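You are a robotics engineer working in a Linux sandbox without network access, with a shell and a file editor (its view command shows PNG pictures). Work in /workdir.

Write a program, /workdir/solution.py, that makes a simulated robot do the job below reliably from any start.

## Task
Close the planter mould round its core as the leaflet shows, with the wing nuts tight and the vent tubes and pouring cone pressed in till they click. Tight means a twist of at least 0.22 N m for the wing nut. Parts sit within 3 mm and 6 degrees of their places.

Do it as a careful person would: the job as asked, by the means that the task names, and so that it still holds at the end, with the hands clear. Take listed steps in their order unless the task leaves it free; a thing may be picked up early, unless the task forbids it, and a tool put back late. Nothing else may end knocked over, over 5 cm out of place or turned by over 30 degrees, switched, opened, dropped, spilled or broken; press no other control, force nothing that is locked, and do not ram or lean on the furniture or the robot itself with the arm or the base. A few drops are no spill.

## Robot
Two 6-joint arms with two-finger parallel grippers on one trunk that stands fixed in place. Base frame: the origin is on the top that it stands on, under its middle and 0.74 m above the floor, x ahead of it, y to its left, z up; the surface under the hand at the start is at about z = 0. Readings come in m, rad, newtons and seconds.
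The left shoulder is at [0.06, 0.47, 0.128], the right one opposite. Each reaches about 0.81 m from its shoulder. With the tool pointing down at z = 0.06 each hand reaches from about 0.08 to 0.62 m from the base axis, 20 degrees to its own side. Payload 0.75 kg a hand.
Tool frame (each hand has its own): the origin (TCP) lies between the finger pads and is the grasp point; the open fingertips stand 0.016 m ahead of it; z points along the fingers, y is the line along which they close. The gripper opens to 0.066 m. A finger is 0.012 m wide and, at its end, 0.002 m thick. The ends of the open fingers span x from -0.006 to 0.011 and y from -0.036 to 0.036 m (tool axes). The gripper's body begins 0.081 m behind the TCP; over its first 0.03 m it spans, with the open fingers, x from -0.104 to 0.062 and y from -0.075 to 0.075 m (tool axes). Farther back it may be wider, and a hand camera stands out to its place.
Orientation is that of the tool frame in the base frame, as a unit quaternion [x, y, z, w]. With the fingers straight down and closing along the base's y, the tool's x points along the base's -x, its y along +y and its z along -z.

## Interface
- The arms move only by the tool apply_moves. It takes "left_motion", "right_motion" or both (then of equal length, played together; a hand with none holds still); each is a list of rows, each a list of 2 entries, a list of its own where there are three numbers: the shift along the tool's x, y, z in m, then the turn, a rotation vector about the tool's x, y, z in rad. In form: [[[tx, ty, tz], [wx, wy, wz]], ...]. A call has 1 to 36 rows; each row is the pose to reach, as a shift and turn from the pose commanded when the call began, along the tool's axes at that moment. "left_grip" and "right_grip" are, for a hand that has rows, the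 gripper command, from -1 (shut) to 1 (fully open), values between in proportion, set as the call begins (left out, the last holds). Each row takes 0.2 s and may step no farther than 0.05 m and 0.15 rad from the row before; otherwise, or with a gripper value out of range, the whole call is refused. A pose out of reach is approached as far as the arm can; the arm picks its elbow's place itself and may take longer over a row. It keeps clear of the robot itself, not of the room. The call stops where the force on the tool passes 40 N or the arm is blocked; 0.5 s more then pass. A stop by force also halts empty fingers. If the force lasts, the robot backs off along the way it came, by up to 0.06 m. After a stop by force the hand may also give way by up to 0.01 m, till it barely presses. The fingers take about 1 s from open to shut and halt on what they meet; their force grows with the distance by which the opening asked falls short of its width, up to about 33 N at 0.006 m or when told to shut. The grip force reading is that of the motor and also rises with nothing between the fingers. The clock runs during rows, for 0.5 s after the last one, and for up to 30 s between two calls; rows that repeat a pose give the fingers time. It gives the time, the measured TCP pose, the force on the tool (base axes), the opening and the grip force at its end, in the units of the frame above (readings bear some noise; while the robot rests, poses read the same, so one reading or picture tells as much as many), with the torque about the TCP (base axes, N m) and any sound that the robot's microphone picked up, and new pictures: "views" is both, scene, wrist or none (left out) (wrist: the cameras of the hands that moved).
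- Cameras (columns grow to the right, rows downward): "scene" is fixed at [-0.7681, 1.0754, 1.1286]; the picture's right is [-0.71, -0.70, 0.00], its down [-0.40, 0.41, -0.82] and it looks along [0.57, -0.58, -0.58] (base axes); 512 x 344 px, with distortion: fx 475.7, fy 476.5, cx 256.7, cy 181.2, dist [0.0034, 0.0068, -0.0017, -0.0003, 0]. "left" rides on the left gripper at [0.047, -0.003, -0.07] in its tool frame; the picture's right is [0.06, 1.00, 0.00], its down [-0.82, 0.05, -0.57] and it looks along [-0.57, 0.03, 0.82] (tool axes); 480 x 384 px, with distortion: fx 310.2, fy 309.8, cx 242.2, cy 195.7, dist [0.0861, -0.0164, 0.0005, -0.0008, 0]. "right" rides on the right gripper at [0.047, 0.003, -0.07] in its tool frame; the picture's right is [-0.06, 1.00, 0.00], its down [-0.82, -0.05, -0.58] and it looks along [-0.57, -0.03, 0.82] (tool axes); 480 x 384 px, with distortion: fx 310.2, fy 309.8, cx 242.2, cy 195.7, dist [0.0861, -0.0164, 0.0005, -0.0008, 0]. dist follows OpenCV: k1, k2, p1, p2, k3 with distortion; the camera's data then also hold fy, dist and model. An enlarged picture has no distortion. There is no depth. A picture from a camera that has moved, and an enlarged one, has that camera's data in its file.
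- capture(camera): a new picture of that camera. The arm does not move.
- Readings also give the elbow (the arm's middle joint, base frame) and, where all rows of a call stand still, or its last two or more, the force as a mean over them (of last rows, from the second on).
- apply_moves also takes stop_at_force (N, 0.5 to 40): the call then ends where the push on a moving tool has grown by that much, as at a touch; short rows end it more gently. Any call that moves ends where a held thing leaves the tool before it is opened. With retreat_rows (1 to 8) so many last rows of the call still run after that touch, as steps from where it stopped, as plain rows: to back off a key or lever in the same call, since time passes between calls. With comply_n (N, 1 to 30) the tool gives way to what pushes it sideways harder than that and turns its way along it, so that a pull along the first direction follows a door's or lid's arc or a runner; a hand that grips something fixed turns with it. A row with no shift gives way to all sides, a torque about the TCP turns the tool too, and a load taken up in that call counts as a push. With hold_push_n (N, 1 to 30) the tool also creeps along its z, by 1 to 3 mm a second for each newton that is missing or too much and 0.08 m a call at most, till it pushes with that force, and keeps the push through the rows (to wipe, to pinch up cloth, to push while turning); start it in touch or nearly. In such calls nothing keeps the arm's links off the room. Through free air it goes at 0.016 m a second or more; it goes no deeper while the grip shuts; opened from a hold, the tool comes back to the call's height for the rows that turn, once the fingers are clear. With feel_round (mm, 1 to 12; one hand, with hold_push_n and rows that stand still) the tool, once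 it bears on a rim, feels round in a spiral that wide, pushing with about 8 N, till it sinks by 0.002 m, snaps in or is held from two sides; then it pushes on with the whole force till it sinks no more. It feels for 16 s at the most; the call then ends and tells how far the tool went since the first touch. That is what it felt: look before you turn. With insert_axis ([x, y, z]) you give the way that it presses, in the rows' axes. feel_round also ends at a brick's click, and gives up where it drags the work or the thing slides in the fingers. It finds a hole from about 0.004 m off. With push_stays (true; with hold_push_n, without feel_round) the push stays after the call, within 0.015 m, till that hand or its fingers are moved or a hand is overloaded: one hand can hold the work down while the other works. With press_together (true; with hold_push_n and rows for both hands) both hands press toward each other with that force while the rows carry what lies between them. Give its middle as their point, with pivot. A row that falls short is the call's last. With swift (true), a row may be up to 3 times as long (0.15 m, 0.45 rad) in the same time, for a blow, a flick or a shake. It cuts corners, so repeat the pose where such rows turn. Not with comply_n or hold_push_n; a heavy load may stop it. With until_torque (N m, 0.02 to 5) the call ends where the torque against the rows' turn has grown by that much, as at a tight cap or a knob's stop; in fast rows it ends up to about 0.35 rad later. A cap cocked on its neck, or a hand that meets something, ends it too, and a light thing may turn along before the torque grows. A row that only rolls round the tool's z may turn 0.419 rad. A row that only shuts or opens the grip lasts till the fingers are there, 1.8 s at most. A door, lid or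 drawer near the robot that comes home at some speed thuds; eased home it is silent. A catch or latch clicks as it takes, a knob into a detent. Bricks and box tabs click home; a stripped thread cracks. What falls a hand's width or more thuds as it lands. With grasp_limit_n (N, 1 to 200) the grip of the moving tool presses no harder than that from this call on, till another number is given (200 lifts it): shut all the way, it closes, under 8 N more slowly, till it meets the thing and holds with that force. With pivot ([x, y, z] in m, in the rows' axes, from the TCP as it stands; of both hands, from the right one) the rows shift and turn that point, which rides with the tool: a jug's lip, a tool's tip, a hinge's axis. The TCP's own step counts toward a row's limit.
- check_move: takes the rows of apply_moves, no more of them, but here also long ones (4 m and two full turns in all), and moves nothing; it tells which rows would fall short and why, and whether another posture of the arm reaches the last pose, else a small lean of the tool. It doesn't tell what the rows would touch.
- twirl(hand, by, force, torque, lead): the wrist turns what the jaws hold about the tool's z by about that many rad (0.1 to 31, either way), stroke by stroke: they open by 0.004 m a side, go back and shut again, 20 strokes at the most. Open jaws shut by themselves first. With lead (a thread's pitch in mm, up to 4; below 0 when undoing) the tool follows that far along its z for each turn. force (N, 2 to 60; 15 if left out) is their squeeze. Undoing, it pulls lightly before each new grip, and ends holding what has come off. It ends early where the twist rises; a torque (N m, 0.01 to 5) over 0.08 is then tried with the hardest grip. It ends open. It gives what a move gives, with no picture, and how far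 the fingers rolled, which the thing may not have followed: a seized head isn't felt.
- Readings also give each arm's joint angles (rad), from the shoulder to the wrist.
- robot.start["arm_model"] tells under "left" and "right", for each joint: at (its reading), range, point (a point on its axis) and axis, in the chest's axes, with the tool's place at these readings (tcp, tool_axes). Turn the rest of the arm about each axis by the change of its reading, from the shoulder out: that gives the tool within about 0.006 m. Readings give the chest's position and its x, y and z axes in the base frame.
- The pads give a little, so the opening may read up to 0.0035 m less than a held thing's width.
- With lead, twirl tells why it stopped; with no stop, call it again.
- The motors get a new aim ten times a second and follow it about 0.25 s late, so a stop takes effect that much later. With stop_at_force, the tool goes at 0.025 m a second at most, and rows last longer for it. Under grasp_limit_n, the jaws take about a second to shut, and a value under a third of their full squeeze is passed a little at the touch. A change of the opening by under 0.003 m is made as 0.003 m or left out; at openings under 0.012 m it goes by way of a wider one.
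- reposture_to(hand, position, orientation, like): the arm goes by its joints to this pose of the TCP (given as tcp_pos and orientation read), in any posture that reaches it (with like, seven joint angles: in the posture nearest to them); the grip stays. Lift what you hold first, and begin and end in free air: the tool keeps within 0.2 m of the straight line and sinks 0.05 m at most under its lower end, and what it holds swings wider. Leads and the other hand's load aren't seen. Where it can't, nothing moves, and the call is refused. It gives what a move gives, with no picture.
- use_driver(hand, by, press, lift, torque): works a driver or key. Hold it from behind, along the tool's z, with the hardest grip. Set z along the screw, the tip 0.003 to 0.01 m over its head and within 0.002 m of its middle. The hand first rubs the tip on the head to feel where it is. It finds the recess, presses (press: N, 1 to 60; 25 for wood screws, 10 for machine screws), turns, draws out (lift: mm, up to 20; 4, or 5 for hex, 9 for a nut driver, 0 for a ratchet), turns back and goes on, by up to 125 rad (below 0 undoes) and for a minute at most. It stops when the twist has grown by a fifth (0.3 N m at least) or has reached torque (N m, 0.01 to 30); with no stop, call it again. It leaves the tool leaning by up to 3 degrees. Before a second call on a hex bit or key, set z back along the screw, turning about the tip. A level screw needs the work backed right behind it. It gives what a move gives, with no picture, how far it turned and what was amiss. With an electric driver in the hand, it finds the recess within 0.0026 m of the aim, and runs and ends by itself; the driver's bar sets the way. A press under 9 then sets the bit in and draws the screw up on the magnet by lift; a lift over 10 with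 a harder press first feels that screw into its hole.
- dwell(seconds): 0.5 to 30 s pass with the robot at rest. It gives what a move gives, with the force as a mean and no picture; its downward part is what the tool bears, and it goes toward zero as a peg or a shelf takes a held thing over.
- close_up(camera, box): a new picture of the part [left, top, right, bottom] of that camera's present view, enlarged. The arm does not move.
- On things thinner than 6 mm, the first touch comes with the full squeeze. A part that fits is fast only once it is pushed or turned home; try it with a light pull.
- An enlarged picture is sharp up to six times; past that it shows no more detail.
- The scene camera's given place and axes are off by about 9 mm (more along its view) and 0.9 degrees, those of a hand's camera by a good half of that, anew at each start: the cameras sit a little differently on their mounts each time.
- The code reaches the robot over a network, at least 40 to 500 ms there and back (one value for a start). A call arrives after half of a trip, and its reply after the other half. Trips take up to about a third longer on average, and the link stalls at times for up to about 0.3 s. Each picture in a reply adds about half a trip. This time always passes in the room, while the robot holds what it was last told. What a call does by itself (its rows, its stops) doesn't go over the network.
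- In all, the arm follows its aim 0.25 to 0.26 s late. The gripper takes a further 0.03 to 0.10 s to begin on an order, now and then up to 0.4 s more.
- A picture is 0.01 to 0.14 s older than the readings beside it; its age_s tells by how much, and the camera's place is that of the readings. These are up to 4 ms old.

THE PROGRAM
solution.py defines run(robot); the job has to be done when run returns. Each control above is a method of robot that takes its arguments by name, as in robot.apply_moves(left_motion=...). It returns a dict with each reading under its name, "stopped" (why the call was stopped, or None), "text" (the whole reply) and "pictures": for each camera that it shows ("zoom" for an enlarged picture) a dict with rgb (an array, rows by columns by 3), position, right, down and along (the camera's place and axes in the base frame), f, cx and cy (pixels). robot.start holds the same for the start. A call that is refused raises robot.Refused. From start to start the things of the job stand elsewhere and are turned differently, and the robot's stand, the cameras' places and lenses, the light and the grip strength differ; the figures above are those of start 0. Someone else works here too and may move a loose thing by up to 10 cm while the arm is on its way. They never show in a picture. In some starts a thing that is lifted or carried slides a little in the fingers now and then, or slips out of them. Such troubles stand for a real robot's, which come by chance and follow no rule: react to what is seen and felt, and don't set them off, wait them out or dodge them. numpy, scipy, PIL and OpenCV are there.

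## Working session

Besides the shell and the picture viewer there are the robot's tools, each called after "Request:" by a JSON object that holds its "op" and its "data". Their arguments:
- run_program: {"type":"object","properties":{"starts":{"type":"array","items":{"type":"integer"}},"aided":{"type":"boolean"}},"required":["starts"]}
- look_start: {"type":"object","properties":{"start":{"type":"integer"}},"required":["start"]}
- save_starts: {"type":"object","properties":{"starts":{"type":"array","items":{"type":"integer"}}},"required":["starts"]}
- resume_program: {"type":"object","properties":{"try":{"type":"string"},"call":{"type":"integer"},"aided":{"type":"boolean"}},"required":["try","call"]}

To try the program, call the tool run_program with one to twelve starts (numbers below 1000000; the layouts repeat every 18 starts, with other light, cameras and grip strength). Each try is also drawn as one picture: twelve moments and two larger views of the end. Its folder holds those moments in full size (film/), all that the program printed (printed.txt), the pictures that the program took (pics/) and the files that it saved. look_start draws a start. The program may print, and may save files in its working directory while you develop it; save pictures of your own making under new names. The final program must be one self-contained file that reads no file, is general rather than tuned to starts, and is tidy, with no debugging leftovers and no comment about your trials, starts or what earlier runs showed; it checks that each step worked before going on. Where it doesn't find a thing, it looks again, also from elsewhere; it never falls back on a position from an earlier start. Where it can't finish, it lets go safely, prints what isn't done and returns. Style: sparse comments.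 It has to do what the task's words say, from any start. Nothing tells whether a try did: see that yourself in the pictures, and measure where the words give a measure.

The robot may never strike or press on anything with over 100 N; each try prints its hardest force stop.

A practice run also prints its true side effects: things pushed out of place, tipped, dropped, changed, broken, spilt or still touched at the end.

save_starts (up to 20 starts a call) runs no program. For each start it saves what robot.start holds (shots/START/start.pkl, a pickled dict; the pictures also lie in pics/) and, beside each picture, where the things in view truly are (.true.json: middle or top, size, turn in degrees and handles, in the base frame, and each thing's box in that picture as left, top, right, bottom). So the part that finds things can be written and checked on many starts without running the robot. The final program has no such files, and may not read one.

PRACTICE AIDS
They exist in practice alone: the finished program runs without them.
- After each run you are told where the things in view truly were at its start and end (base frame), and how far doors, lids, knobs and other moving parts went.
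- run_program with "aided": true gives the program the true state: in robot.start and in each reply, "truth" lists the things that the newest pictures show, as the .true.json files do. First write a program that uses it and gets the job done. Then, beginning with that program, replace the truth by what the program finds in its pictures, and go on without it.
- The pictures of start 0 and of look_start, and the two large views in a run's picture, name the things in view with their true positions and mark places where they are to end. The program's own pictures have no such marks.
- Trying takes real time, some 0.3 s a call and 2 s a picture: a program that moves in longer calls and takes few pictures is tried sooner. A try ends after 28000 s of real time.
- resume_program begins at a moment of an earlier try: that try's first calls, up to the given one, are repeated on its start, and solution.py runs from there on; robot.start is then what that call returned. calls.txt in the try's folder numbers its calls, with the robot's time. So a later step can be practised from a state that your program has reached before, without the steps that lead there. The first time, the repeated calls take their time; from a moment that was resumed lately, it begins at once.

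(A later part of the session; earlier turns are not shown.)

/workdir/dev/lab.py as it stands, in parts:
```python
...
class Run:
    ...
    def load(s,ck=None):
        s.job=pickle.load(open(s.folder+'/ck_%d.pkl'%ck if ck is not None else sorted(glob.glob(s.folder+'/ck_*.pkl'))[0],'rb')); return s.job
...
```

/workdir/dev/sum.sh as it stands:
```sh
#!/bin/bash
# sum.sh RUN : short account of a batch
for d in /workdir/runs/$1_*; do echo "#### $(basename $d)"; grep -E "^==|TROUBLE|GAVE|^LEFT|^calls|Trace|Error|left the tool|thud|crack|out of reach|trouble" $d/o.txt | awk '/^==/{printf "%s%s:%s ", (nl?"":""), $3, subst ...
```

```bash
cd /workdir; cat src/g_find.py src/e_fit.py; cat dev/build.py; python dev/build.py tmp/sol.py
```

```text
# ---------------------------------------------------------------- finding things

ENOUGH = 0.45       # share of a thing's edges that a picture has to bear out


def clues(shot):
    """For each colour class, how much each pixel speaks for it; grey things show by their contrast."""
    view = shot.view
    size = max(5, int(5 * MM * view.f / shot.camera()[2, 3]) | 1)
    out = likeness(view.rgb)
    out[WHITE] *= ramp(view.rgb.min(2), 0.45, 0.62)
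    contrast = cv2.morphologyEx(np.sqrt(view.rgb.mean(2)), cv2.MORPH_GRADIENT, np.ones((size, size)))
    coloured = cv2.dilate(out[[ORANGE, GREEN, BLUE]].max(0), np.ones((size + 2, size + 2)))
    out[STEEL] = ramp(contrast, 0.04, 0.14) * (1 - coloured)
    return out


def silhouette(shot, placed, floor=0.0):
    """Where the fingers are in a picture, and what stands higher than a floor."""
    mask = np.zeros(shot.view.size[::-1], np.uint8)
    C = inv(shot.camera())
    stage = Stage(shot.fingers() + [(m, C @ T) for m, T in placed] + [(FINGERS[0], shift(z=-1))])
    high = apply(shot.camera(), np.dstack([stage.xy, np.ones_like(stage.w)]) / stage.w[..., None])[..., 2].max(1)
    uv = shot.view.c + shot.view.f * stage.xy[high > floor + 0.004]
    for corners in np.round(np.clip(uv, -9000, 9000)).astype(np.int32):
        cv2.fillConvexPoly(mask, corners, 1)
    return cv2.dilate(mask, np.ones((7, 7), np.uint8))


def seeing(shots, point, within=1.05):
    """The shots that show a point, the nearest to their middle first."""
    off = [abs((shot.pixels(point) / shot.view.size - [0.5, 0.45]) * 2).max() for shot in shots]
    return [shots[k] for k in np.argsort(off) if off[k] < within]


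class Search:
    """Looks for things in several pictures at once: every place on the table is tried against the colours seen
    along the rays through it, and the best places are checked by fitting the thing's edges."""

    CELL = 0.003

    def __init__(self, shots, lo=(-0.04, -0.6), hi=(0.69, 0.6), floor=0.0):
        self.shots, self.clues, self.floor = shots, [clues(shot) for shot in shots], floor
        self.chance = np.random.default_rng(0)
        self.ground = np.mgrid[lo[0] - 0.06:hi[0] + 0.06:self.CELL, lo[1] - 0.06:hi[1] + 0.06:self.CELL]
        self.ground = self.ground.transpose(1, 2, 0)
        self.within = ((self.ground > lo) & (self.ground < hi)).all(2) & (norm(self.ground, axis=2) > 0.1)

    def level(self, z):
        return np.dstack([self.ground, np.full(self.within.shape, self.floor + z)])

    def layer(self, maps, z):
        total, P = 0, self.level(z)
        for shot, picture in zip(self.shots, maps):
            uv = np.clip(shot.pixels(P), -9, 9000).astype(np.float32)
            total = total + cv2.remap(picture, uv, None, cv2.INTER_LINEAR)
        return total[..., 0] / np.maximum(total[..., 1], 1)

    def votes(self, kind, rest, maps):
        """Yaws and, for each, how well the thing would explain the colours at every place."""
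        P = apply(rest, kind.marks)
        levels = np.linspace(P[:, 2].max(), P[:, 2].min(), min(5, int(np.ptp(P[:, 2]) / 0.012) + 1), endpoint=False)
        if np.ptp(P[:, 2]) < 0.025:
            slices = [(self.layer(maps, np.percentile(P[:, 2], 75)), P)]
        else:
            slices = [(self.layer(maps, z), P[abs(P[:, 2] - z) < 0.0065]) for z in levels]
        yaws = np.arange(0, 360 / (kind.order or 360) if abs(rest[2, 2]) > 0.99 else 360, 15) * DEG
        if kind is LEAFLET:
            yaws = np.arange(-12, 13, 6) * DEG
        half = int(norm(P[:, :2], axis=1).max() / self.CELL) + 6
        scores = np.zeros((len(yaws),) + self.within.shape, np.float32)
        for score, yaw in zip(scores, yaws):
            for layer, points in slices:
                inside = np.zeros((2 * half + 1,) * 2, np.float32)
                i, j = np.round(apply(turn(z=yaw), points)[:, :2] / self.CELL).astype(int).T + half
                inside[i, j] = 1
                halo = cv2.dilate(inside, np.ones((9, 9))) - cv2.dilate(inside, np.ones((5, 5)))
                score += cv2.filter2D(layer, -1, inside / inside.sum() - 0.7 * halo / halo.sum()) / len(slices)
        return yaws, scores

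    def best_views(self, kind, pose, free):
        """The shots that show most of a thing, the best first."""
        P, worth = apply(pose, kind.points[::len(kind.points) // 40 + 1]), []
        for shot, mask in zip(self.shots, free):
            uv = shot.pixels(P)
            u, v = uv[shot.view.inside(uv, 3)].astype(int).T
            worth.append((mask[v, u].sum() / len(P)) ** 2 * shot.view.f / norm(P[0] - shot.camera()[:3, 3]))
        return [self.shots[k] for k in np.argsort(worth)[::-1] if worth[k] > 0.4 * max(worth)]

    @staticmethod
    def fit(kind, guess, shot, known, error, count):
        centre = apply(guess, kind.centre)
        near = [(m, T) for m, T in known if norm(apply(T, m.V.mean(0)) - centre) < 0.2]
        axes = flat(*centre[:2], heading(guess[:, 2]), centre[2])
        sway = (0.3, 0.3) if abs(guess[2, 2]) > 0.9 else (8, 2)
        return Fit(kind.mesh, guess, [shot], axes, (8, 8, 1, *sway, 15), error, near, count)

    def check(self, kind, guesses, views, known):
        """The guess that fits best, each picture for itself since they agree only to some millimetres."""
        error, options = 0.002 + 0.03 * max(kind.size), []
        rough = sorted((self.fit(kind, g, views[0], known, error, 50) for g in guesses), key=lambda f: -f.support)
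        for first in rough:
            if len(options) < 3 and all(kind.differ(first.pose, o.pose) > 0.003 for o in options):
                fits = [self.fit(kind, first.pose, shot, known, error, 120) for shot in views[:3]]
                best = max(fits, key=lambda f: f.support * f.seen ** 0.3)
                best.support = (2 * best.support + np.mean([f.support for f in fits])) / 3
                options.append(best)
        return max(options, key=lambda f: f.support)

    def variants(self, kind, pose, rests):
        """Other ways in which a thing might lie at about the same place."""
        centre, scatter = apply(pose, kind.centre)[:2], self.chance.normal
        return [flat(*scatter(centre, 0.003), heading(pose[:, 2]) - heading(rest[:, 2]) + scatter(yaw, 8) * DEG, self.floor)
                @ rest for rest in rests if abs(rest[2, 2]) < 0.9 for yaw in (-45, -20, 0, 0, 20, 45, 90, 160, 200, 270)]

    def find(self, kind, count, known, tries=3, fallen=False):
        """Fits for up to `count` things besides the known ones, and the failed candidates, the best first."""
        holders = [(m, T) for m, T in known if kind in (CLIP, TUBE) and (m.C == WOOD).all() and not self.floor]
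        solid = [(m, T) for m, T in known if not holders or (m.C != WOOD).any()]
        free = [np.float32(1 - silhouette(shot, solid, self.floor)) for shot in self.shots]
        maps = [np.dstack([clue[kind.clue].max(0) * mask, mask]) for clue, mask in zip(self.clues, free)]
        rests = kind.rests + (kind.fallen if fallen else [])
        ballots = [self.votes(kind, rest, maps) for rest in rests]
        sockets = Map(holders + STAND).gaps(self.level(0)) < 0
        for rest, (_, scores) in zip(rests, ballots):
            scores *= sockets == (apply(rest, kind.mesh.V)[:, 2].min() > MM)
        heights, found = Map(solid + STAND), []
        vacant = self.within & (heights.gaps(self.level(0.004)) > (0 if self.floor else 0.003))
        if self.floor:
            vacant &= heights.gaps(self.level(-0.004)) <= 0
        best = np.max([scores.max(0) for _, scores in ballots], 0)
        for _ in range(count + tries):
            vote, peak = (best * vacant).max(), self.ground.reshape(-1, 2)[(best * vacant).argmax()]
            good = [f for f in found if f.support > ENOUGH]
            if vote < 0.1 or len(good) >= count and vote < 0.7 * min(f.vote for f in good[:count]):
                break
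            near = vacant & (norm(self.ground - peak, axis=2) < 0.006 + 0.2 * max(kind.size))
            vacant &= norm(self.ground - peak, axis=2) > 0.004 + 0.5 * np.sort(kind.size)[1]
            guesses = [(s[near].max(), flat(*self.ground[near][s[near].argmax()], yaw, self.floor) @ rest)
                       for rest, (yaws, scores) in zip(rests, ballots) for yaw, s in zip(yaws, scores)]
            guesses = sorted(guesses, key=lambda o: -o[0])[:max(24, 12 * len(rests))]
            guesses = [g for v, g in guesses if v > 0.8 * vote - 0.05]
            views = self.best_views(kind, guesses[0], free)
            if not views:
                continue
            others = known + [(kind.mesh, f.pose) for f in good]
            fit = self.check(kind, guesses, views, others)
            for _ in range(3):
                if fallen and 0.35 < fit.support < 0.65:
                    fit = self.check(kind, self.variants(kind, fit.pose, rests) + [fit.pose], views, others)
            fit.vote, fit.centre = vote, apply(fit.pose, kind.centre)
            twins = [f for f in found if norm(f.centre - fit.centre) < 0.004 + 0.6 * min(kind.size)]
            if all(fit.support > f.support for f in twins):
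                found = sorted([f for f in found if f not in twins] + [fit], key=lambda f: -f.support)
            if fit.support > ENOUGH:
                vacant &= Map([(kind.mesh, fit.pose)]).gaps(self.level(0)) > 0.003
        return found
# ---------------------------------------------------------------- fitting models to pictures

class Shot:
    """A picture of a wrist camera with the joint readings it was taken at, or of the scene camera."""

    def __init__(self, arm, pic):
        self.arm, self.view = arm, View(pic, arm.gain if arm else table_gain(pic["rgb"]))
        self.given = camera_frame(pic)
        if arm:
            self.gap, self.read = arm.gap, arm.ik(self.given @ inv(arm.nominal))

    def fingers(self):
        return [(fingers(self.gap), inv(self.arm.mount))] if self.arm else []

    def tool(self):
        return self.arm.fk(self.read + self.arm.offset)

    def camera(self):
        return self.tool() @ self.arm.mount if self.arm else self.given

    def pixels(self, P):
        return self.view.project(apply(inv(self.camera()), P))


class Fit:
    """The pose near a guess at which a mesh's edges lie on the pictures' edges.

    The guess is good to `spread` (shift in mm, turn in degrees) in the frame `axes`;
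    `error` is how far off an edge may be at first; `around` lists what, besides the fingers, can hide the mesh.
    """

    def __init__(self, mesh, guess, shots, axes, spread, error, around=(), count=220):
        cameras = [inv(shot.camera()) for shot in shots]
        scale = [shot.view.f / norm(apply(C @ guess, mesh.V.mean(0))) for shot, C in zip(shots, cameras)]
        others = [[] if around is None else shot.fingers() + [(m, C @ T) for m, T in around]
                  for shot, C in zip(shots, cameras)]
        weight = 1 / (np.array(spread) * np.repeat([MM, DEG], 3))
        pose = guess
        for _ in range(6):
            sigmas = [max(1.3, error * s) for s in scale]
            self.edges = [Edges(shot.view, mesh, C @ pose, Stage([(mesh, C @ pose)] + hiding), 2.5 * sigma + 1, count)
                          for shot, C, hiding, sigma in zip(shots, cameras, others, sigmas)]
            for share in (1, 0.85, 0.7, 0.6):
                terms = [e.equations(C @ pose, max(1.3, share * sigma))
                         for e, C, sigma in zip(self.edges, cameras, sigmas)]
                self.information, g = (sum(t) for t in zip(*terms))
                J = weight[:, None] * adjoint(inv(axes) @ pose)
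                r = weight * untwist(inv(axes) @ pose @ inv(guess) @ axes)
                pose = pose @ twist(np.linalg.solve(self.information + J.T @ J, g - J.T @ r))
            if max(sigmas) < 2.5:
                break
            error *= 0.42
        self.pose, self.seen = pose, sum(e.weight.sum() for e in self.edges)
        self.quality = sum(e.sure @ e.weight for e in self.edges) / (self.seen + 3)
        self.support = sum(e.strength @ e.weight for e in self.edges) / (self.seen + 3)


def root(information, shift_floor, turn_floor):
    """Whitening matrix for a fit's error, with a floor under its precision."""
    covariance = inv(information + 1e-3 * np.eye(6)) + np.diag(np.repeat([shift_floor, turn_floor], 3) ** 2)
    return np.linalg.cholesky(inv(covariance)).T


class Calibration:
    """Finds the arms' joint offsets and camera mounts from views of the fingers and of things on the table."""

    SPREAD = np.tile(np.r_[[2 * DEG] * 6, 4 * MM, 4 * MM, 8 * MM, [0.6 * DEG] * 3], 2)

    def __init__(self, arms):
        self.arms, self.x, self.sightings = arms, np.zeros(24), {}

    def add(self, shot, thing, fit):
        floor = (0.2 * MM, 0.06 * DEG) if thing else (0.3 * MM, 0.3 * DEG)
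        self.sightings[shot, thing] = inv(fit.pose) @ shot.camera(), root(fit.information, *floor)

    def add_fingers(self, shots, errors):
        for error in errors:
            for shot in shots:
                tool = shot.tool()
                self.add(shot, None, Fit(fingers(shot.gap), tool, [shot], tool, (6, 6, 12, 1, 1, 1), error, None, 120))
            self.solve()

    def residuals(self, x, origins):
        for arm, own in zip(self.arms, x[:24].reshape(2, 12)):
            arm.offset, arm.mount = own[:6], arm.nominal @ twist(own[6:])
        for (thing, origin), own in zip(origins.items(), x[24:].reshape(-1, 3)):
            thing.pose = origin @ flat(*own)
        cameras = {shot: inv(shot.camera()) for shot in {shot for shot, _ in self.sightings}}
        return np.array([W @ untwist(T @ (cameras[shot] @ thing.pose if thing else inv(shot.arm.mount)))
                         for (shot, thing), (T, W) in self.sightings.items()])

    def solve(self):
        before = [arm.offset.copy() for arm in self.arms]
        origins = {t: flat(*t.pose[:2, 3], heading(t.pose[:, 0])) for _, t in self.sightings if t}
        x = np.r_[self.x, np.zeros(3 * len(origins))]
        spread = np.r_[self.SPREAD, [0.1, 0.1, 0.5] * len(origins)]
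        for _ in range(4):
            r = self.residuals(x, origins)
            J = np.stack([self.residuals(x + 1e-6 * e, origins) - r for e in np.eye(len(x))], -1) * 1e6
            w = 1 / (1 + (r ** 2).sum(1) / (20 + 3 * np.median((r ** 2).sum(1))))
            H = np.einsum("nij,nik,n->jk", J, J, w) + np.diag(spread ** -2)
            x = x - np.linalg.solve(H, np.einsum("nij,ni,n->j", J, r, w) + x / spread ** 2)
        self.x, self.misfit = x[:24], norm(self.residuals(x, origins), axis=1)
        for arm, old in zip(self.arms, before):
            arm.q = arm.q + arm.offset - old
            arm.tool = arm.fk(arm.q)
"""concatenates src/*.py into solution.py, without the dev notes"""
import glob, re, ast, sys
HEAD='''"""Closes the planter mould: core, quarters, clips, lid, wing nuts, vent tubes and pouring cone, in that order.

The wrist cameras find the parts by fitting their shapes to the pictures. Each part is seen in the fingers together
with its place before it goes in, and is looked at again after it has been let go.
"""
'''
parts=[open(f).read().strip('\n') for f in sorted(glob.glob('/workdir/src/[a-y]_*.py'))]
text=HEAD+'\n\n\n'.join(parts)+'\n'
tree=ast.parse(text); lines=text.split('\n'); drop=set()
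def is_note(n): return isinstance(n,ast.Expr) and isinstance(n.value,ast.Call) and isinstance(n.value.func,ast.Attribute) and n.value.func.attr=='note'
for n in ast.walk(tree):
    if isinstance(n,ast.FunctionDef) and n.name=='note': drop|=set(range(n.lineno-2,n.end_lineno))
    for field in ('body','orelse'):
        b=getattr(n,field,None)
        if isinstance(b,list) and b:
            if all(is_note(x) for x in b): print('WARNING only notes in block at',b[0].lineno,lines[b[0].lineno-1])
            for x in b:
                if is_note(x): drop|=set(range(x.lineno-1,x.end_lineno))
text='\n'.join(l for k,l in enumerate(lines) if k not in drop)
compile(text,'solution.py','exec')
assert 'note' not in text and not re.search(r'\bU\(',text)
out=sys.argv[1] if len(sys.argv)>1 else '/workdir/solution.py'
open(out,'w').write(text)
print(out,len(text.split('\n')),'lines; longest',max(map(len,text.split('\n'))))
tmp/sol.py 2125 lines; longest 128
```

```bash
cd /workdir/dev; cat > t_moved.py <<'E'
"""things that jumped while no hand was near"""
from lab import *
import sys
for d in sorted(glob.glob('/workdir/runs/%s_*'%sys.argv[1])):
    try: log=pickle.load(open(d+'/log.pkl','rb'))
    except Exception: continue
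    seen={}; tcp={}; near={}; t=0
    for n,nm,a,o in log:
        t=o.get('time_s',t)
        for s in ('left','right'):
            if s+'_tcp_pos' in o: tcp[s]=np.array(o[s+'_tcp_pos'])
        for key,(c,nn) in list(seen.items()):
            if any(norm(p-c)<.04+.03*('quarter' in key[0]) for p in tcp.values()): near[key]=n
        for x in o.get('truth',[]):
            c=np.array(x['centre'])
            same=[k for k,(p,_) in seen.items() if k[0]==x['name'] and norm(p-c)<.012]
            if not same:
                if n>67 and c[2]<.065 and all(norm(p-c)>.05 for p in tcp.values()) and ('plate' in x['name'] or any(k[0]==x['name'] and .03<norm(p-c)<.11 and k not in near and abs(p[2]-c[2])<.01 for k,(p,_) in seen.items())): print(os.path.basename(d),n,'t=%.0f'%t,x['name'],c,x['yaw'])
                seen[x['name'],n,len(seen)]=(c,n)
E
timeout 250 python t_moved.py '04[012]' | cut -c1-200; timeout 250 python t_moved.py '03[6-9]' | cut -c1-200
```

```text
040_start0 158 t=325 mould quarter [0.138 0.035 0.063] -128.0
040_start0 178 t=359 mould quarter [0.213 0.13  0.063] 51.0
040_start1 149 t=270 mould quarter [ 0.293 -0.014  0.063] -34.0
040_start1 168 t=296 mould quarter [0.191 0.053 0.063] 145.0
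040_start1 270 t=507 mould lid [ 0.122 -0.256  0.015] 32.0
040_start1 272 t=510 mould lid [ 0.139 -0.255  0.015] 32.0
040_start7 165 t=283 mould quarter [0.351 0.063 0.063] 43.0
040_start7 200 t=333 mould quarter [ 0.261 -0.019  0.063] -137.0
041_start6 356 t=849 wing nut [ 0.198 -0.456  0.009] 85.0
041_start6 651 t=1563 wing nut [ 0.481 -0.058  0.009] 19.0
042_start1 157 t=282 mould quarter [ 0.293 -0.014  0.063] -34.0
042_start1 183 t=319 mould quarter [0.191 0.053 0.063] 147.0
042_start13 174 t=320 mould quarter [ 0.334 -0.008  0.063] -147.0
042_start13 196 t=364 mould quarter [0.435 0.059 0.063] 33.0
042_start15 152 t=266 mould quarter [0.236 0.05  0.063] 135.0
042_start15 200 t=344 mould quarter [ 0.322 -0.037  0.063] -45.0
042_start15 329 t=595 flange clip [0.311 0.092 0.061] 82.0
042_start8 183 t=333 mould quarter [0.353 0.051 0.063] 45.0
042_start8 210 t=381 mould quarter [ 0.267 -0.035  0.063] -135.0
```

Request:
{"op": "run_program", "data": {"starts": [22,23,34,31,33,26,27,21], "aided": true}}

```text
start 22: the program ran to its end; ended at 884 s after 408 calls; force stops 0; side effects: none; picture: runs/043_start22/film.png
truly, at the start (base frame, m): mould plate middle [0.213, 0.003, 0.063], turned -65.0 degrees; mould core middle [0.446, 0.121, 0.035], turned 13.0 degrees; mould quarter middle [0.299, 0.276, 0.045], turned -113.0 degrees; flange clip middle [0.333, 0.433, 0.047], turned 73.0 degrees; mould quarter middle [0.107, 0.262, 0.045], turned -21.0 degrees; flange clip middle [0.383, 0.418, 0.047], turned 73.0 degrees; mould quarter middle [0.464, 0.21, 0.045], turned 80.0 degrees; flange clip middle [0.433, 0.404, 0.047], turned 73.0 degrees; mould quarter middle [0.493, 0.298, 0.045], turned -97.0 degrees; mould lid middle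 [0.293, -0.244, 0.015], turned -91.0 degrees; wing nut middle [0.595, -0.357, 0.009], turned 173.0 degrees; vent tube middle [0.46, -0.215, 0.007], turned -95.0 degrees; wing nut middle [0.531, -0.371, 0.009], turned 1.0 degrees; vent tube middle [0.475, 0.063, 0.007], turned -33.0 degrees; wing nut middle [0.199, -0.519, 0.009], turned 123.0 degrees; vent tube middle [0.506, -0.201, 0.007], turned -170.0 degrees
truly, at the end (base frame, m): mould plate middle [0.212, 0.003, 0.063], turned -65.0 degrees; mould quarter middle [0.155, 0.024, 0.063], turned 159.0 degrees; flange clip middle [0.247, -0.072, 0.06], turned -69.0 degrees; mould quarter middle [0.27, -0.018, 0.063], turned -20.0 degrees; flange clip middle [0.137, -0.032, 0.06], turned -155.0 degrees; mould quarter middle [0.233, 0.06, 0.063], turned 69.0 degrees; flange clip middle [0.178, 0.078, 0.06], turned 114.0 degrees; mould quarter middle [0.191, -0.054, 0.063], turned -110.0 degrees; flange clip middle [0.288, 0.037, 0.06], turned 27.0 degrees; mould lid middle [0.211, 0.003, 0.123], turned -65.0 degrees; wing nut middle [0.595, -0.357, 0.009], turned 173.0 degrees; vent tube middle [0.46, -0.215, 0.007], turned -95.0 degrees; wing nut middle [0.301, -0.03, 0.128], turned -167.0 degrees; vent tube middle [0.475, 0.063, 0.007], turned -33.0 degrees; wing nut middle [0.124, 0.035, 0.135], turned 154.0 degrees; vent tube middle [0.506, -0.201, 0.007], turned -170.0 degrees

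start 23: the program ran to its end; ended at 1765 s after 795 calls; force stops 0; side effects: none; picture: runs/043_start23/film.png
truly, at the start (base frame, m): mould plate middle [0.253, 0.092, 0.063], turned 86.0 degrees; mould core middle [0.485, 0.042, 0.035], turned 179.0 degrees; mould quarter middle [0.054, 0.166, 0.045], turned -43.0 degrees; flange clip middle [0.223, 0.494, 0.047], turned 72.0 degrees; mould quarter middle [0.172, 0.293, 0.045], turned 14.0 degrees; mould quarter middle [0.358, 0.291, 0.045], turned -173.0 degrees; mould quarter middle [0.452, 0.275, 0.045], turned -151.0 degrees; flange clip middle [0.371, 0.446, 0.047], turned 72.0 degrees; mould lid middle [0.136, -0.138, 0.015], turned -9.0 degrees; vent tube middle [0.457, -0.378, 0.007], turned -109.0 degrees; wing nut middle [0.07, -0.342, 0.009], turned 80.0 degrees; vent tube middle [0.493, -0.021, 0.007], turned -32.0 degrees; wing nut middle [0.601, -0.271, 0.009], turned 122.0 degrees; vent tube middle [0.494, -0.206, 0.007], turned -92.0 degrees; wing nut middle [0.295, -0.19, 0.009], turned 115.0 degrees; vent tube middle [0.361, -0.072, 0.007], turned 96.0 degrees
truly, at the end (base frame, m): mould plate middle [0.251, 0.093, 0.063], turned 87.0 degrees; mould core middle [0.252, 0.093, 0.058], turned 179.0 degrees; mould quarter middle [0.292, 0.048, 0.063], turned -47.0 degrees; flange clip middle [0.248, 0.011, 0.06], turned -92.0 degrees; mould quarter middle [0.296, 0.134, 0.063], turned 43.0 degrees; flange clip middle [0.168, 0.097, 0.06], turned 179.0 degrees; mould quarter middle [0.21, 0.138, 0.063], turned 132.0 degrees; flange clip middle [0.255, 0.175, 0.06], turned 87.0 degrees; mould quarter middle [0.206, 0.053, 0.063], turned -137.0 degrees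; flange clip middle [0.334, 0.089, 0.06], turned -3.0 degrees; mould lid middle [0.251, 0.092, 0.123], turned -3.0 degrees; wing nut middle [0.188, 0.163, 0.128], turned 37.0 degrees; vent tube middle [0.253, 0.135, 0.134], turned 22.0 degrees; wing nut middle [0.314, 0.023, 0.128], turned -37.0 degrees; vent tube middle [0.208, 0.095, 0.134], turned 157.0 degrees; wing nut middle [0.321, 0.156, 0.128], turned 157.0 degrees
Could not clear the hands: no clear way for the right arm.

start 34: the program ran to its end; ended at 2004 s after 921 calls; force stops 0; side effects: none; picture: runs/043_start34/film.png
truly, at the start (base frame, m): mould plate middle [0.23, 0.087, 0.063], turned -100.0 degrees; mould core middle [0.408, 0.058, 0.035], turned 88.0 degrees; mould quarter middle [0.199, 0.251, 0.045], turned 89.0 degrees; flange clip middle [0.298, 0.415, 0.047], turned 85.0 degrees; mould quarter middle [0.157, 0.365, 0.045], turned 163.0 degrees; flange clip middle [0.35, 0.411, 0.047], turned 85.0 degrees; mould quarter middle [0.402, 0.291, 0.045], turned 28.0 degrees; flange clip middle [0.401, 0.406, 0.047], turned 85.0 degrees; mould quarter middle [0.184, 0.574, 0.045], turned 56.0 degrees; flange clip middle [0.453, 0.401, 0.047], turned 85.0 degrees; mould lid middle [0.223, -0.156, 0.015], turned -177.0 degrees; vent tube middle [0.478, -0.397, 0.007], turned 170.0 degrees; wing nut middle [0.241, -0.47, 0.009], turned -78.0 degrees; vent tube middle [0.499, -0.362, 0.007], turned -71.0 degrees; wing nut middle [0.445, -0.369, 0.009], turned -27.0 degrees; vent tube middle [0.087, -0.246, 0.007], turned 94.0 degrees
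truly, at the end (base frame, m): mould plate middle [0.229, 0.091, 0.063], turned -100.0 degrees; mould core middle [0.229, 0.091, 0.058], turned 106.0 degrees; mould quarter middle [0.194, 0.14, 0.063], turned 126.0 degrees; flange clip middle [0.243, 0.172, 0.06], turned 81.0 degrees; mould quarter middle [0.18, 0.056, 0.063], turned -145.0 degrees; flange clip middle [0.148, 0.104, 0.06], turned 171.0 degrees; mould quarter middle [0.265, 0.042, 0.063], turned -55.0 degrees; flange clip middle [0.215, 0.01, 0.06], turned -100.0 degrees; mould quarter middle [0.279, 0.126, 0.063], turned 36.0 degrees; flange clip middle [0.311, 0.077, 0.06], turned -9.0 degrees; mould lid middle [0.23, 0.092, 0.123], turned 80.0 degrees; wing nut middle [0.283, 0.015, 0.128], turned 167.0 degrees; vent tube middle [0.272, 0.085, 0.134], turned -114.0 degrees; wing nut middle [0.174, 0.168, 0.128], turned 36.0 degrees; vent tube middle [0.188, 0.099, 0.134], turned -34.0 degrees; wing nut middle [0.305, 0.146, 0.128], turned -93.0 degrees

start 31: the program ran to its end; ended at 407 s after 228 calls; force stops 0; side effects: none; picture: runs/043_start31/film.png
truly, at the start (base frame, m): mould plate middle [0.384, 0.026, 0.063], turned -102.0 degrees; mould core middle [0.57, 0.276, 0.035], turned -109.0 degrees; mould quarter middle [0.276, 0.221, 0.045], turned -95.0 degrees; flange clip middle [0.272, 0.391, 0.047], turned 115.0 degrees; mould quarter middle [0.149, 0.135, 0.045], turned -152.0 degrees; flange clip middle [0.319, 0.413, 0.047], turned 115.0 degrees; mould quarter middle [0.415, 0.213, 0.045], turned 87.0 degrees; flange clip middle [0.366, 0.434, 0.047], turned 115.0 degrees; mould quarter middle [0.432, 0.293, 0.045], turned 87.0 degrees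; flange clip middle [0.414, 0.456, 0.047], turned 115.0 degrees; mould lid middle [0.27, -0.217, 0.015], turned -90.0 degrees; vent tube middle [0.377, -0.158, 0.007], turned -99.0 degrees; wing nut middle [0.086, -0.323, 0.009], turned 142.0 degrees; vent tube middle [0.476, -0.252, 0.007], turned 109.0 degrees; wing nut middle [0.506, -0.378, 0.009], turned -122.0 degrees; vent tube middle [0.158, -0.231, 0.007], turned -4.0 degrees
truly, at the end (base frame, m): mould plate middle [0.384, 0.026, 0.063], turned -102.0 degrees; mould core middle [0.384, 0.026, 0.058], turned -146.0 degrees; mould quarter middle [0.418, -0.025, 0.063], turned -55.0 degrees; flange clip middle [0.272, 0.391, 0.047], turned 115.0 degrees; mould quarter middle [0.196, 0.159, 0.022], turned 29.0 degrees; flange clip middle [0.319, 0.413, 0.047], turned 115.0 degrees; mould quarter middle [0.351, 0.077, 0.063], turned 122.0 degrees; flange clip middle [0.366, 0.434, 0.047], turned 115.0 degrees; mould quarter middle [0.334, -0.007, 0.063], turned -146.0 degrees; flange clip middle [0.414, 0.456, 0.047], turned 115.0 degrees; mould lid middle [0.27, -0.217, 0.015], turned -90.0 degrees; wing nut middle [0.349, -0.442, 0.009], turned 0.0 degrees; vent tube middle [0.377, -0.158, 0.007], turned -99.0 degrees; wing nut middle [0.086, -0.323, 0.009], turned 142.0 degrees; vent tube middle [0.476, -0.252, 0.007], turned 109.0 degrees; wing nut middle [0.506, -0.378, 0.009], turned -122.0 degrees

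start 33: the program ran to its end; ended at 1822 s after 843 calls; force stops 0; side effects: none; picture: runs/043_start33/film.png
truly, at the start (base frame, m): mould plate middle [0.279, 0.006, 0.063], turned -91.0 degrees; mould core middle [0.441, 0.048, 0.035], turned -108.0 degrees; mould quarter middle [0.262, 0.198, 0.045], turned 79.0 degrees; flange clip middle [0.304, 0.374, 0.047], turned 93.0 degrees; mould quarter middle [0.162, 0.315, 0.045], turned -125.0 degrees; flange clip middle [0.356, 0.376, 0.047], turned 93.0 degrees; mould quarter middle [0.474, 0.207, 0.045], turned -18.0 degrees; flange clip middle [0.408, 0.379, 0.047], turned 93.0 degrees; mould quarter middle [0.395, 0.455, 0.045], turned 95.0 degrees; flange clip middle [0.459, 0.382, 0.047], turned 93.0 degrees; mould lid middle [0.29, -0.263, 0.015], turned -87.0 degrees; wing nut middle [0.253, -0.415, 0.009], turned 145.0 degrees; vent tube middle [0.487, -0.022, 0.007], turned 158.0 degrees; wing nut middle [0.187, -0.431, 0.009], turned -140.0 degrees; vent tube middle [0.504, -0.076, 0.007], turned 21.0 degrees; wing nut middle [0.048, -0.319, 0.009], turned 89.0 degrees
truly, at the end (base frame, m): mould plate middle [0.281, 0.01, 0.063], turned -88.0 degrees; mould core middle [0.282, 0.01, 0.058], turned -138.0 degrees; mould quarter middle [0.324, 0.054, 0.063], turned 47.0 degrees; flange clip middle [0.199, 0.007, 0.06], turned 180.0 degrees; mould quarter middle [0.326, -0.032, 0.063], turned -44.0 degrees; flange clip middle [0.284, -0.073, 0.06], turned -85.0 degrees; mould quarter middle [0.239, -0.034, 0.063], turned -133.0 degrees; flange clip middle [0.364, 0.012, 0.06], turned 2.0 degrees; mould quarter middle [0.237, 0.052, 0.063], turned 137.0 degrees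; flange clip middle [0.279, 0.092, 0.06], turned 92.0 degrees; mould lid middle [0.283, 0.009, 0.123], turned 2.0 degrees; wing nut middle [0.217, -0.058, 0.128], turned 76.0 degrees; vent tube middle [0.325, 0.01, 0.134], turned -64.0 degrees; wing nut middle [0.35, -0.054, 0.128], turned -177.0 degrees; vent tube middle [0.281, 0.052, 0.134], turned -24.0 degrees; wing nut middle [0.213, 0.075, 0.128], turned 4.0 degrees

start 26: the program ran to its end; ended at 1850 s after 777 calls; force stops 0; side effects: none; picture: runs/043_start26/film.png
truly, at the start (base frame, m): mould plate middle [0.31, 0.008, 0.063], turned -90.0 degrees; mould core middle [0.473, -0.024, 0.035], turned -24.0 degrees; mould quarter middle [0.216, 0.222, 0.045], turned -84.0 degrees; flange clip middle [0.236, 0.385, 0.047], turned 93.0 degrees; mould quarter middle [0.491, 0.307, 0.045], turned 84.0 degrees; flange clip middle [0.288, 0.388, 0.047], turned 93.0 degrees; mould quarter middle [0.419, 0.199, 0.045], turned 134.0 degrees; flange clip middle [0.34, 0.391, 0.047], turned 93.0 degrees; mould quarter middle [0.288, 0.495, 0.045], turned 44.0 degrees; flange clip middle [0.392, 0.394, 0.047], turned 93.0 degrees; mould lid middle [0.093, -0.161, 0.015], turned 74.0 degrees; wing nut middle [0.071, -0.298, 0.009], turned 173.0 degrees; vent tube middle [0.159, 0.0, 0.007], turned 106.0 degrees; wing nut middle [0.581, -0.366, 0.009], turned 162.0 degrees; vent tube middle [0.432, -0.452, 0.007], turned 150.0 degrees; wing nut middle [0.512, -0.292, 0.009], turned 119.0 degrees
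truly, at the end (base frame, m): mould plate middle [0.309, 0.008, 0.063], turned -90.0 degrees; mould core middle [0.309, 0.008, 0.058], turned 2.0 degrees; mould quarter middle [0.352, -0.035, 0.063], turned -46.0 degrees; flange clip middle [0.309, -0.074, 0.06], turned -91.0 degrees; mould quarter middle [0.353, 0.051, 0.063], turned 45.0 degrees; flange clip middle [0.392, 0.008, 0.06], turned -1.0 degrees; mould quarter middle [0.267, 0.052, 0.063], turned 134.0 degrees; flange clip middle [0.31, 0.091, 0.06], turned 90.0 degrees; mould quarter middle [0.266, -0.034, 0.063], turned -135.0 degrees; flange clip middle [0.227, 0.009, 0.06], turned -180.0 degrees; mould lid middle [0.309, 0.008, 0.123], turned 90.0 degrees; wing nut middle [0.243, 0.075, 0.128], turned 167.0 degrees; vent tube middle [0.309, 0.051, 0.134], turned 62.0 degrees; wing nut middle [0.376, -0.059, 0.128], turned -175.0 degrees; vent tube middle [0.309, -0.035, 0.134], turned -93.0 degrees; wing nut middle [0.376, 0.074, 0.128], turned -89.0 degrees

start 27: the program ran to its end; ended at 1672 s after 735 calls; force stops 0; side effects: none; picture: runs/043_start27/film.png
truly, at the start (base frame, m): mould plate middle [0.239, 0.093, 0.063], turned -175.0 degrees; mould core middle [0.488, -0.07, 0.035], turned 117.0 degrees; mould quarter middle [0.269, 0.251, 0.045], turned 97.0 degrees; mould quarter middle [0.093, 0.329, 0.045], turned 61.0 degrees; flange clip middle [0.312, 0.471, 0.047], turned 102.0 degrees; mould quarter middle [0.432, 0.239, 0.045], turned -27.0 degrees; flange clip middle [0.363, 0.482, 0.047], turned 102.0 degrees; mould quarter middle [0.442, 0.378, 0.045], turned 78.0 degrees; flange clip middle [0.414, 0.493, 0.047], turned 102.0 degrees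; mould lid middle [0.173, -0.121, 0.015], turned -87.0 degrees; wing nut middle [0.27, -0.307, 0.009], turned 169.0 degrees; vent tube middle [0.376, -0.448, 0.007], turned 141.0 degrees; wing nut middle [0.487, -0.423, 0.009], turned -142.0 degrees; vent tube middle [0.462, -0.195, 0.007], turned 94.0 degrees; wing nut middle [0.199, -0.343, 0.009], turned -51.0 degrees; vent tube middle [0.395, -0.288, 0.029], turned 74.0 degrees
truly, at the end (base frame, m): mould plate middle [0.239, 0.102, 0.063], turned 180.0 degrees; mould quarter middle [0.196, 0.146, 0.063], turned 135.0 degrees; flange clip middle [0.155, 0.103, 0.06], turned 180.0 degrees; mould quarter middle [0.195, 0.06, 0.063], turned -135.0 degrees; flange clip middle [0.238, 0.02, 0.06], turned -91.0 degrees; mould quarter middle [0.281, 0.059, 0.063], turned -45.0 degrees; mould quarter middle [0.282, 0.145, 0.063], turned 45.0 degrees; mould lid middle [0.24, 0.102, 0.123], turned 0.0 degrees; wing nut middle [0.186, 0.126, 0.124], turned -172.0 degrees; vent tube middle [0.376, -0.448, 0.007], turned 141.0 degrees; wing nut middle [0.305, 0.036, 0.128], turned 165.0 degrees; vent tube middle [0.462, -0.195, 0.007], turned 94.0 degrees; wing nut middle [0.306, 0.169, 0.128], turned -87.0 degrees; wing nut middle [0.173, 0.169, 0.128], turned 150.0 degrees; vent tube middle [0.467, -0.266, 0.007], turned 78.0 degrees; pouring cone middle [0.529, -0.333, 0.028], turned 63.0 degrees

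start 21: the program ran to its end; ended at 1432 s after 607 calls; force stops 0; side effects: none; picture: runs/043_start21/film.png
truly, at the start (base frame, m): mould plate middle [0.285, 0.02, 0.063], turned 167.0 degrees; mould core middle [0.47, -0.034, 0.035], turned -32.0 degrees; mould quarter middle [0.231, 0.222, 0.045], turned -58.0 degrees; flange clip middle [0.253, 0.387, 0.047], turned 95.0 degrees; mould quarter middle [0.022, 0.331, 0.045], turned 49.0 degrees; flange clip middle [0.305, 0.392, 0.047], turned 95.0 degrees; mould quarter middle [0.408, 0.23, 0.045], turned -45.0 degrees; mould quarter middle [0.597, 0.331, 0.045], turned -50.0 degrees; flange clip middle [0.408, 0.401, 0.047], turned 95.0 degrees; mould lid middle [0.152, -0.24, 0.015], turned 31.0 degrees; wing nut middle [0.51, -0.267, 0.009], turned -19.0 degrees; vent tube middle [0.332, -0.348, 0.007], turned 136.0 degrees; wing nut middle [0.327, -0.147, 0.009], turned -90.0 degrees; vent tube middle [0.309, -0.265, 0.007], turned -132.0 degrees; wing nut middle [0.517, -0.101, 0.009], turned 174.0 degrees; vent tube middle [0.354, -0.427, 0.007], turned -93.0 degrees
truly, at the end (base frame, m): mould plate middle [0.285, 0.02, 0.063], turned 167.0 degrees; mould core middle [0.285, 0.02, 0.058], turned 1.0 degrees; mould quarter middle [0.318, -0.032, 0.063], turned -58.0 degrees; flange clip middle [0.253, 0.387, 0.047], turned 95.0 degrees; mould quarter middle [0.337, 0.052, 0.063], turned 31.0 degrees; flange clip middle [0.297, 0.177, 0.042], turned 90.0 degrees; mould quarter middle [0.26, 0.079, 0.067], turned 155.0 degrees; flange clip middle [0.356, 0.396, 0.047], turned 95.0 degrees; mould quarter middle [0.233, -0.012, 0.063], turned -147.0 degrees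; flange clip middle [0.408, 0.401, 0.047], turned 95.0 degrees; mould lid middle [0.152, -0.24, 0.015], turned 31.0 degrees; wing nut middle [0.51, -0.267, 0.009], turned -19.0 degrees; vent tube middle [0.332, -0.348, 0.007], turned 136.0 degrees; wing nut middle [0.327, -0.147, 0.009], turned -90.0 degrees; vent tube middle [0.309, -0.265, 0.007], turned -132.0 degrees; wing nut middle [0.517, -0.101, 0.009], turned 174.0 degrees
```

```bash
cd /workdir; dev/sum.sh 043
```

```text
#### 043_start21
   [31 apply_moves]  left hand out of reach, approached as far as the arm can: row 10 (row 10: joint 5 at its 
0:147 1:198 2:239 3:297 
  TROUBLE the quarter sits too crookedly in the fingers
4:428 5:470 
      7   TROUBLE the clip did not go in
GAVE UP the clip did not go in
LEFT [('clip', 4), ('lid', 1), ('wing nut', 4), ('vent tube', 4), ('pouring cone', 1)]
calls 607 sim 1432 wall 1953 in calls 1849 cpu 80
#### 043_start22
0:144 1:202 2:238 3:279 4:311 
  TROUBLE the quarter sits too crookedly in the fingers
5:385 6:424 7:495 8:532 9:577 10:617 11:771 
      7   TROUBLE no clear way for the left arm
GAVE UP no clear way for the left arm
   [405 apply_moves]  left hand out of reach, approached as far as the arm can: row 4 (row 4: joint 5 at its e
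   [406 apply_moves]  left hand out of reach, approached as far as the arm can: row 2 (row 2: joint 5 at its e
LEFT [('wing nut', 3), ('vent tube', 4), ('pouring cone', 1)]
calls 408 sim 884 wall 1077 in calls 989 cpu 60
#### 043_start23
0:131 1:183 2:227 3:267 4:302 5:326 6:365 7:402 8:447 9:507 10:535 
   [289 apply_moves] stopped in row 4 (right hand): the held thing left the tool; the commanded pose is now th
  TROUBLE a wing nut went missing
11:716 12:943 
   [459 apply_moves] stopped in row 3 (right hand): the held thing left the tool; the commanded pose is now th
  TROUBLE a wing nut went missing
13:1147 14:1340 15:1412 16:1544 17:1633 18:1706 
LEFT []
calls 795 sim 1765 wall 2115 in calls 2013 cpu 88
#### 043_start26
0:147 
  TROUBLE the fingers did not get round a core
1:248 2:288 3:332 4:373 5:418 6:465 7:502 8:564 9:640 10:685 11:854 12:1046 13:1214 14:1404 15:1474 16:1575 17:1688 18:1786 
LEFT []
calls 777 sim 1850 wall 2155 in calls 2050 cpu 81
#### 043_start27
0:136 1:197 2:292 3:329 4:358 5:395 6:433 
  TROUBLE a clip went missing
7:606 8:643 
  TROUBLE a clip went missing
9:783 10:810 11:972 
  TROUBLE the wing nut did not go in
   [522 apply_moves] stopped in row 5 (right hand): the held thing left the tool; the commanded pose is now th
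  trouble in recover a wing nut went missing
      2   TROUBLE the fingers did not get round a wing nut
12:1410 13:1590 
  TROUBLE a wing nut went missing
  TROUBLE no wing nut was found that could be taken
      3   TROUBLE a wing nut went missing
      2 Traceback (most recent call last):
    self.note("TROUBLE", trouble)
    if capped.n>capped.most or self.robot.time>capped.time: raise RuntimeError('dev cap')
RuntimeError: dev cap
calls 735 sim 1672 wall 2204 in calls 2062 cpu 116
#### 043_start31
0:139 1:191 2:224 
   [119 apply_moves] stopped in row 3 (left hand): the held thing left the tool; the commanded pose is now the
  TROUBLE a quarter went missing
   [135 apply_moves] stopped in row 1 (left hand): the held thing left the tool; the commanded pose is now the
  TROUBLE a quarter went missing
3:338 4:377 
      7   TROUBLE no quarter was found that could be taken
GAVE UP no quarter was found that could be taken
LEFT [('quarter', 1), ('clip', 4), ('lid', 1), ('wing nut', 4), ('vent tube', 4), ('pouring cone', 1)]
calls 228 sim 407 wall 448 in calls 370 cpu 53
#### 043_start33
0:125 1:176 2:210 3:241 4:274 
  TROUBLE the fingers did not get round a quarter
5:346 6:405 7:466 8:513 9:578 10:611 11:767 12:930 
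   [437 apply_moves] stopped in row 4 (right hand): the held thing left the tool; the commanded pose is now th
  TROUBLE a wing nut went missing
13:1218 14:1409 
   [635 apply_moves]  right hand out of reach, approached as far as the arm can: row 6 (row 6: the arm would m
   [636 apply_moves]  right hand out of reach, approached as far as the arm can: row 1 (row 1: the arm would m
   [637 apply_moves]  right hand out of reach, approached as far as the arm can: row 1 (row 1: the arm would m
   [638 apply_moves]  right hand out of reach, approached as far as the arm can: row 1 (row 1: the arm would m
15:1475 16:1560 17:1655 
      2   TROUBLE no clear way for the right arm
   [805 apply_moves]  right hand out of reach, approached as far as the arm can: row 12 (row 12: joint 5 at it
18:1780 
LEFT []
calls 843 sim 1822 wall 2204 in calls 2096 cpu 97
#### 043_start34
0:141 1:183 2:215 3:252 4:284 5:328 6:367 7:407 8:450 9:490 10:531 
   [312 apply_moves]  right hand out of reach, approached as far as the arm can: row 1 (row 1: the arm can't t
   [351 apply_moves] stopped in row 1 (left hand): the held thing left the tool; the commanded pose is now the
11:722 12:913 
   [461 apply_moves]  right hand out of reach, approached as far as the arm can: row 6 (row 6: the arm would m
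  TROUBLE the fingers did not get round a wing nut
13:1091 
  TROUBLE no wing nut was found that could be taken
14:1280 
      2   TROUBLE a vent tube went missing
15:1674 16:1757 17:1842 
  TROUBLE a vent tube went missing
18:1933 
   [916 apply_moves]  right hand out of reach, approached as far as the arm can: row 1 (row 1: the arm can't t
LEFT []
calls 921 sim 2004 wall 2587 in calls 2469 cpu 96
```

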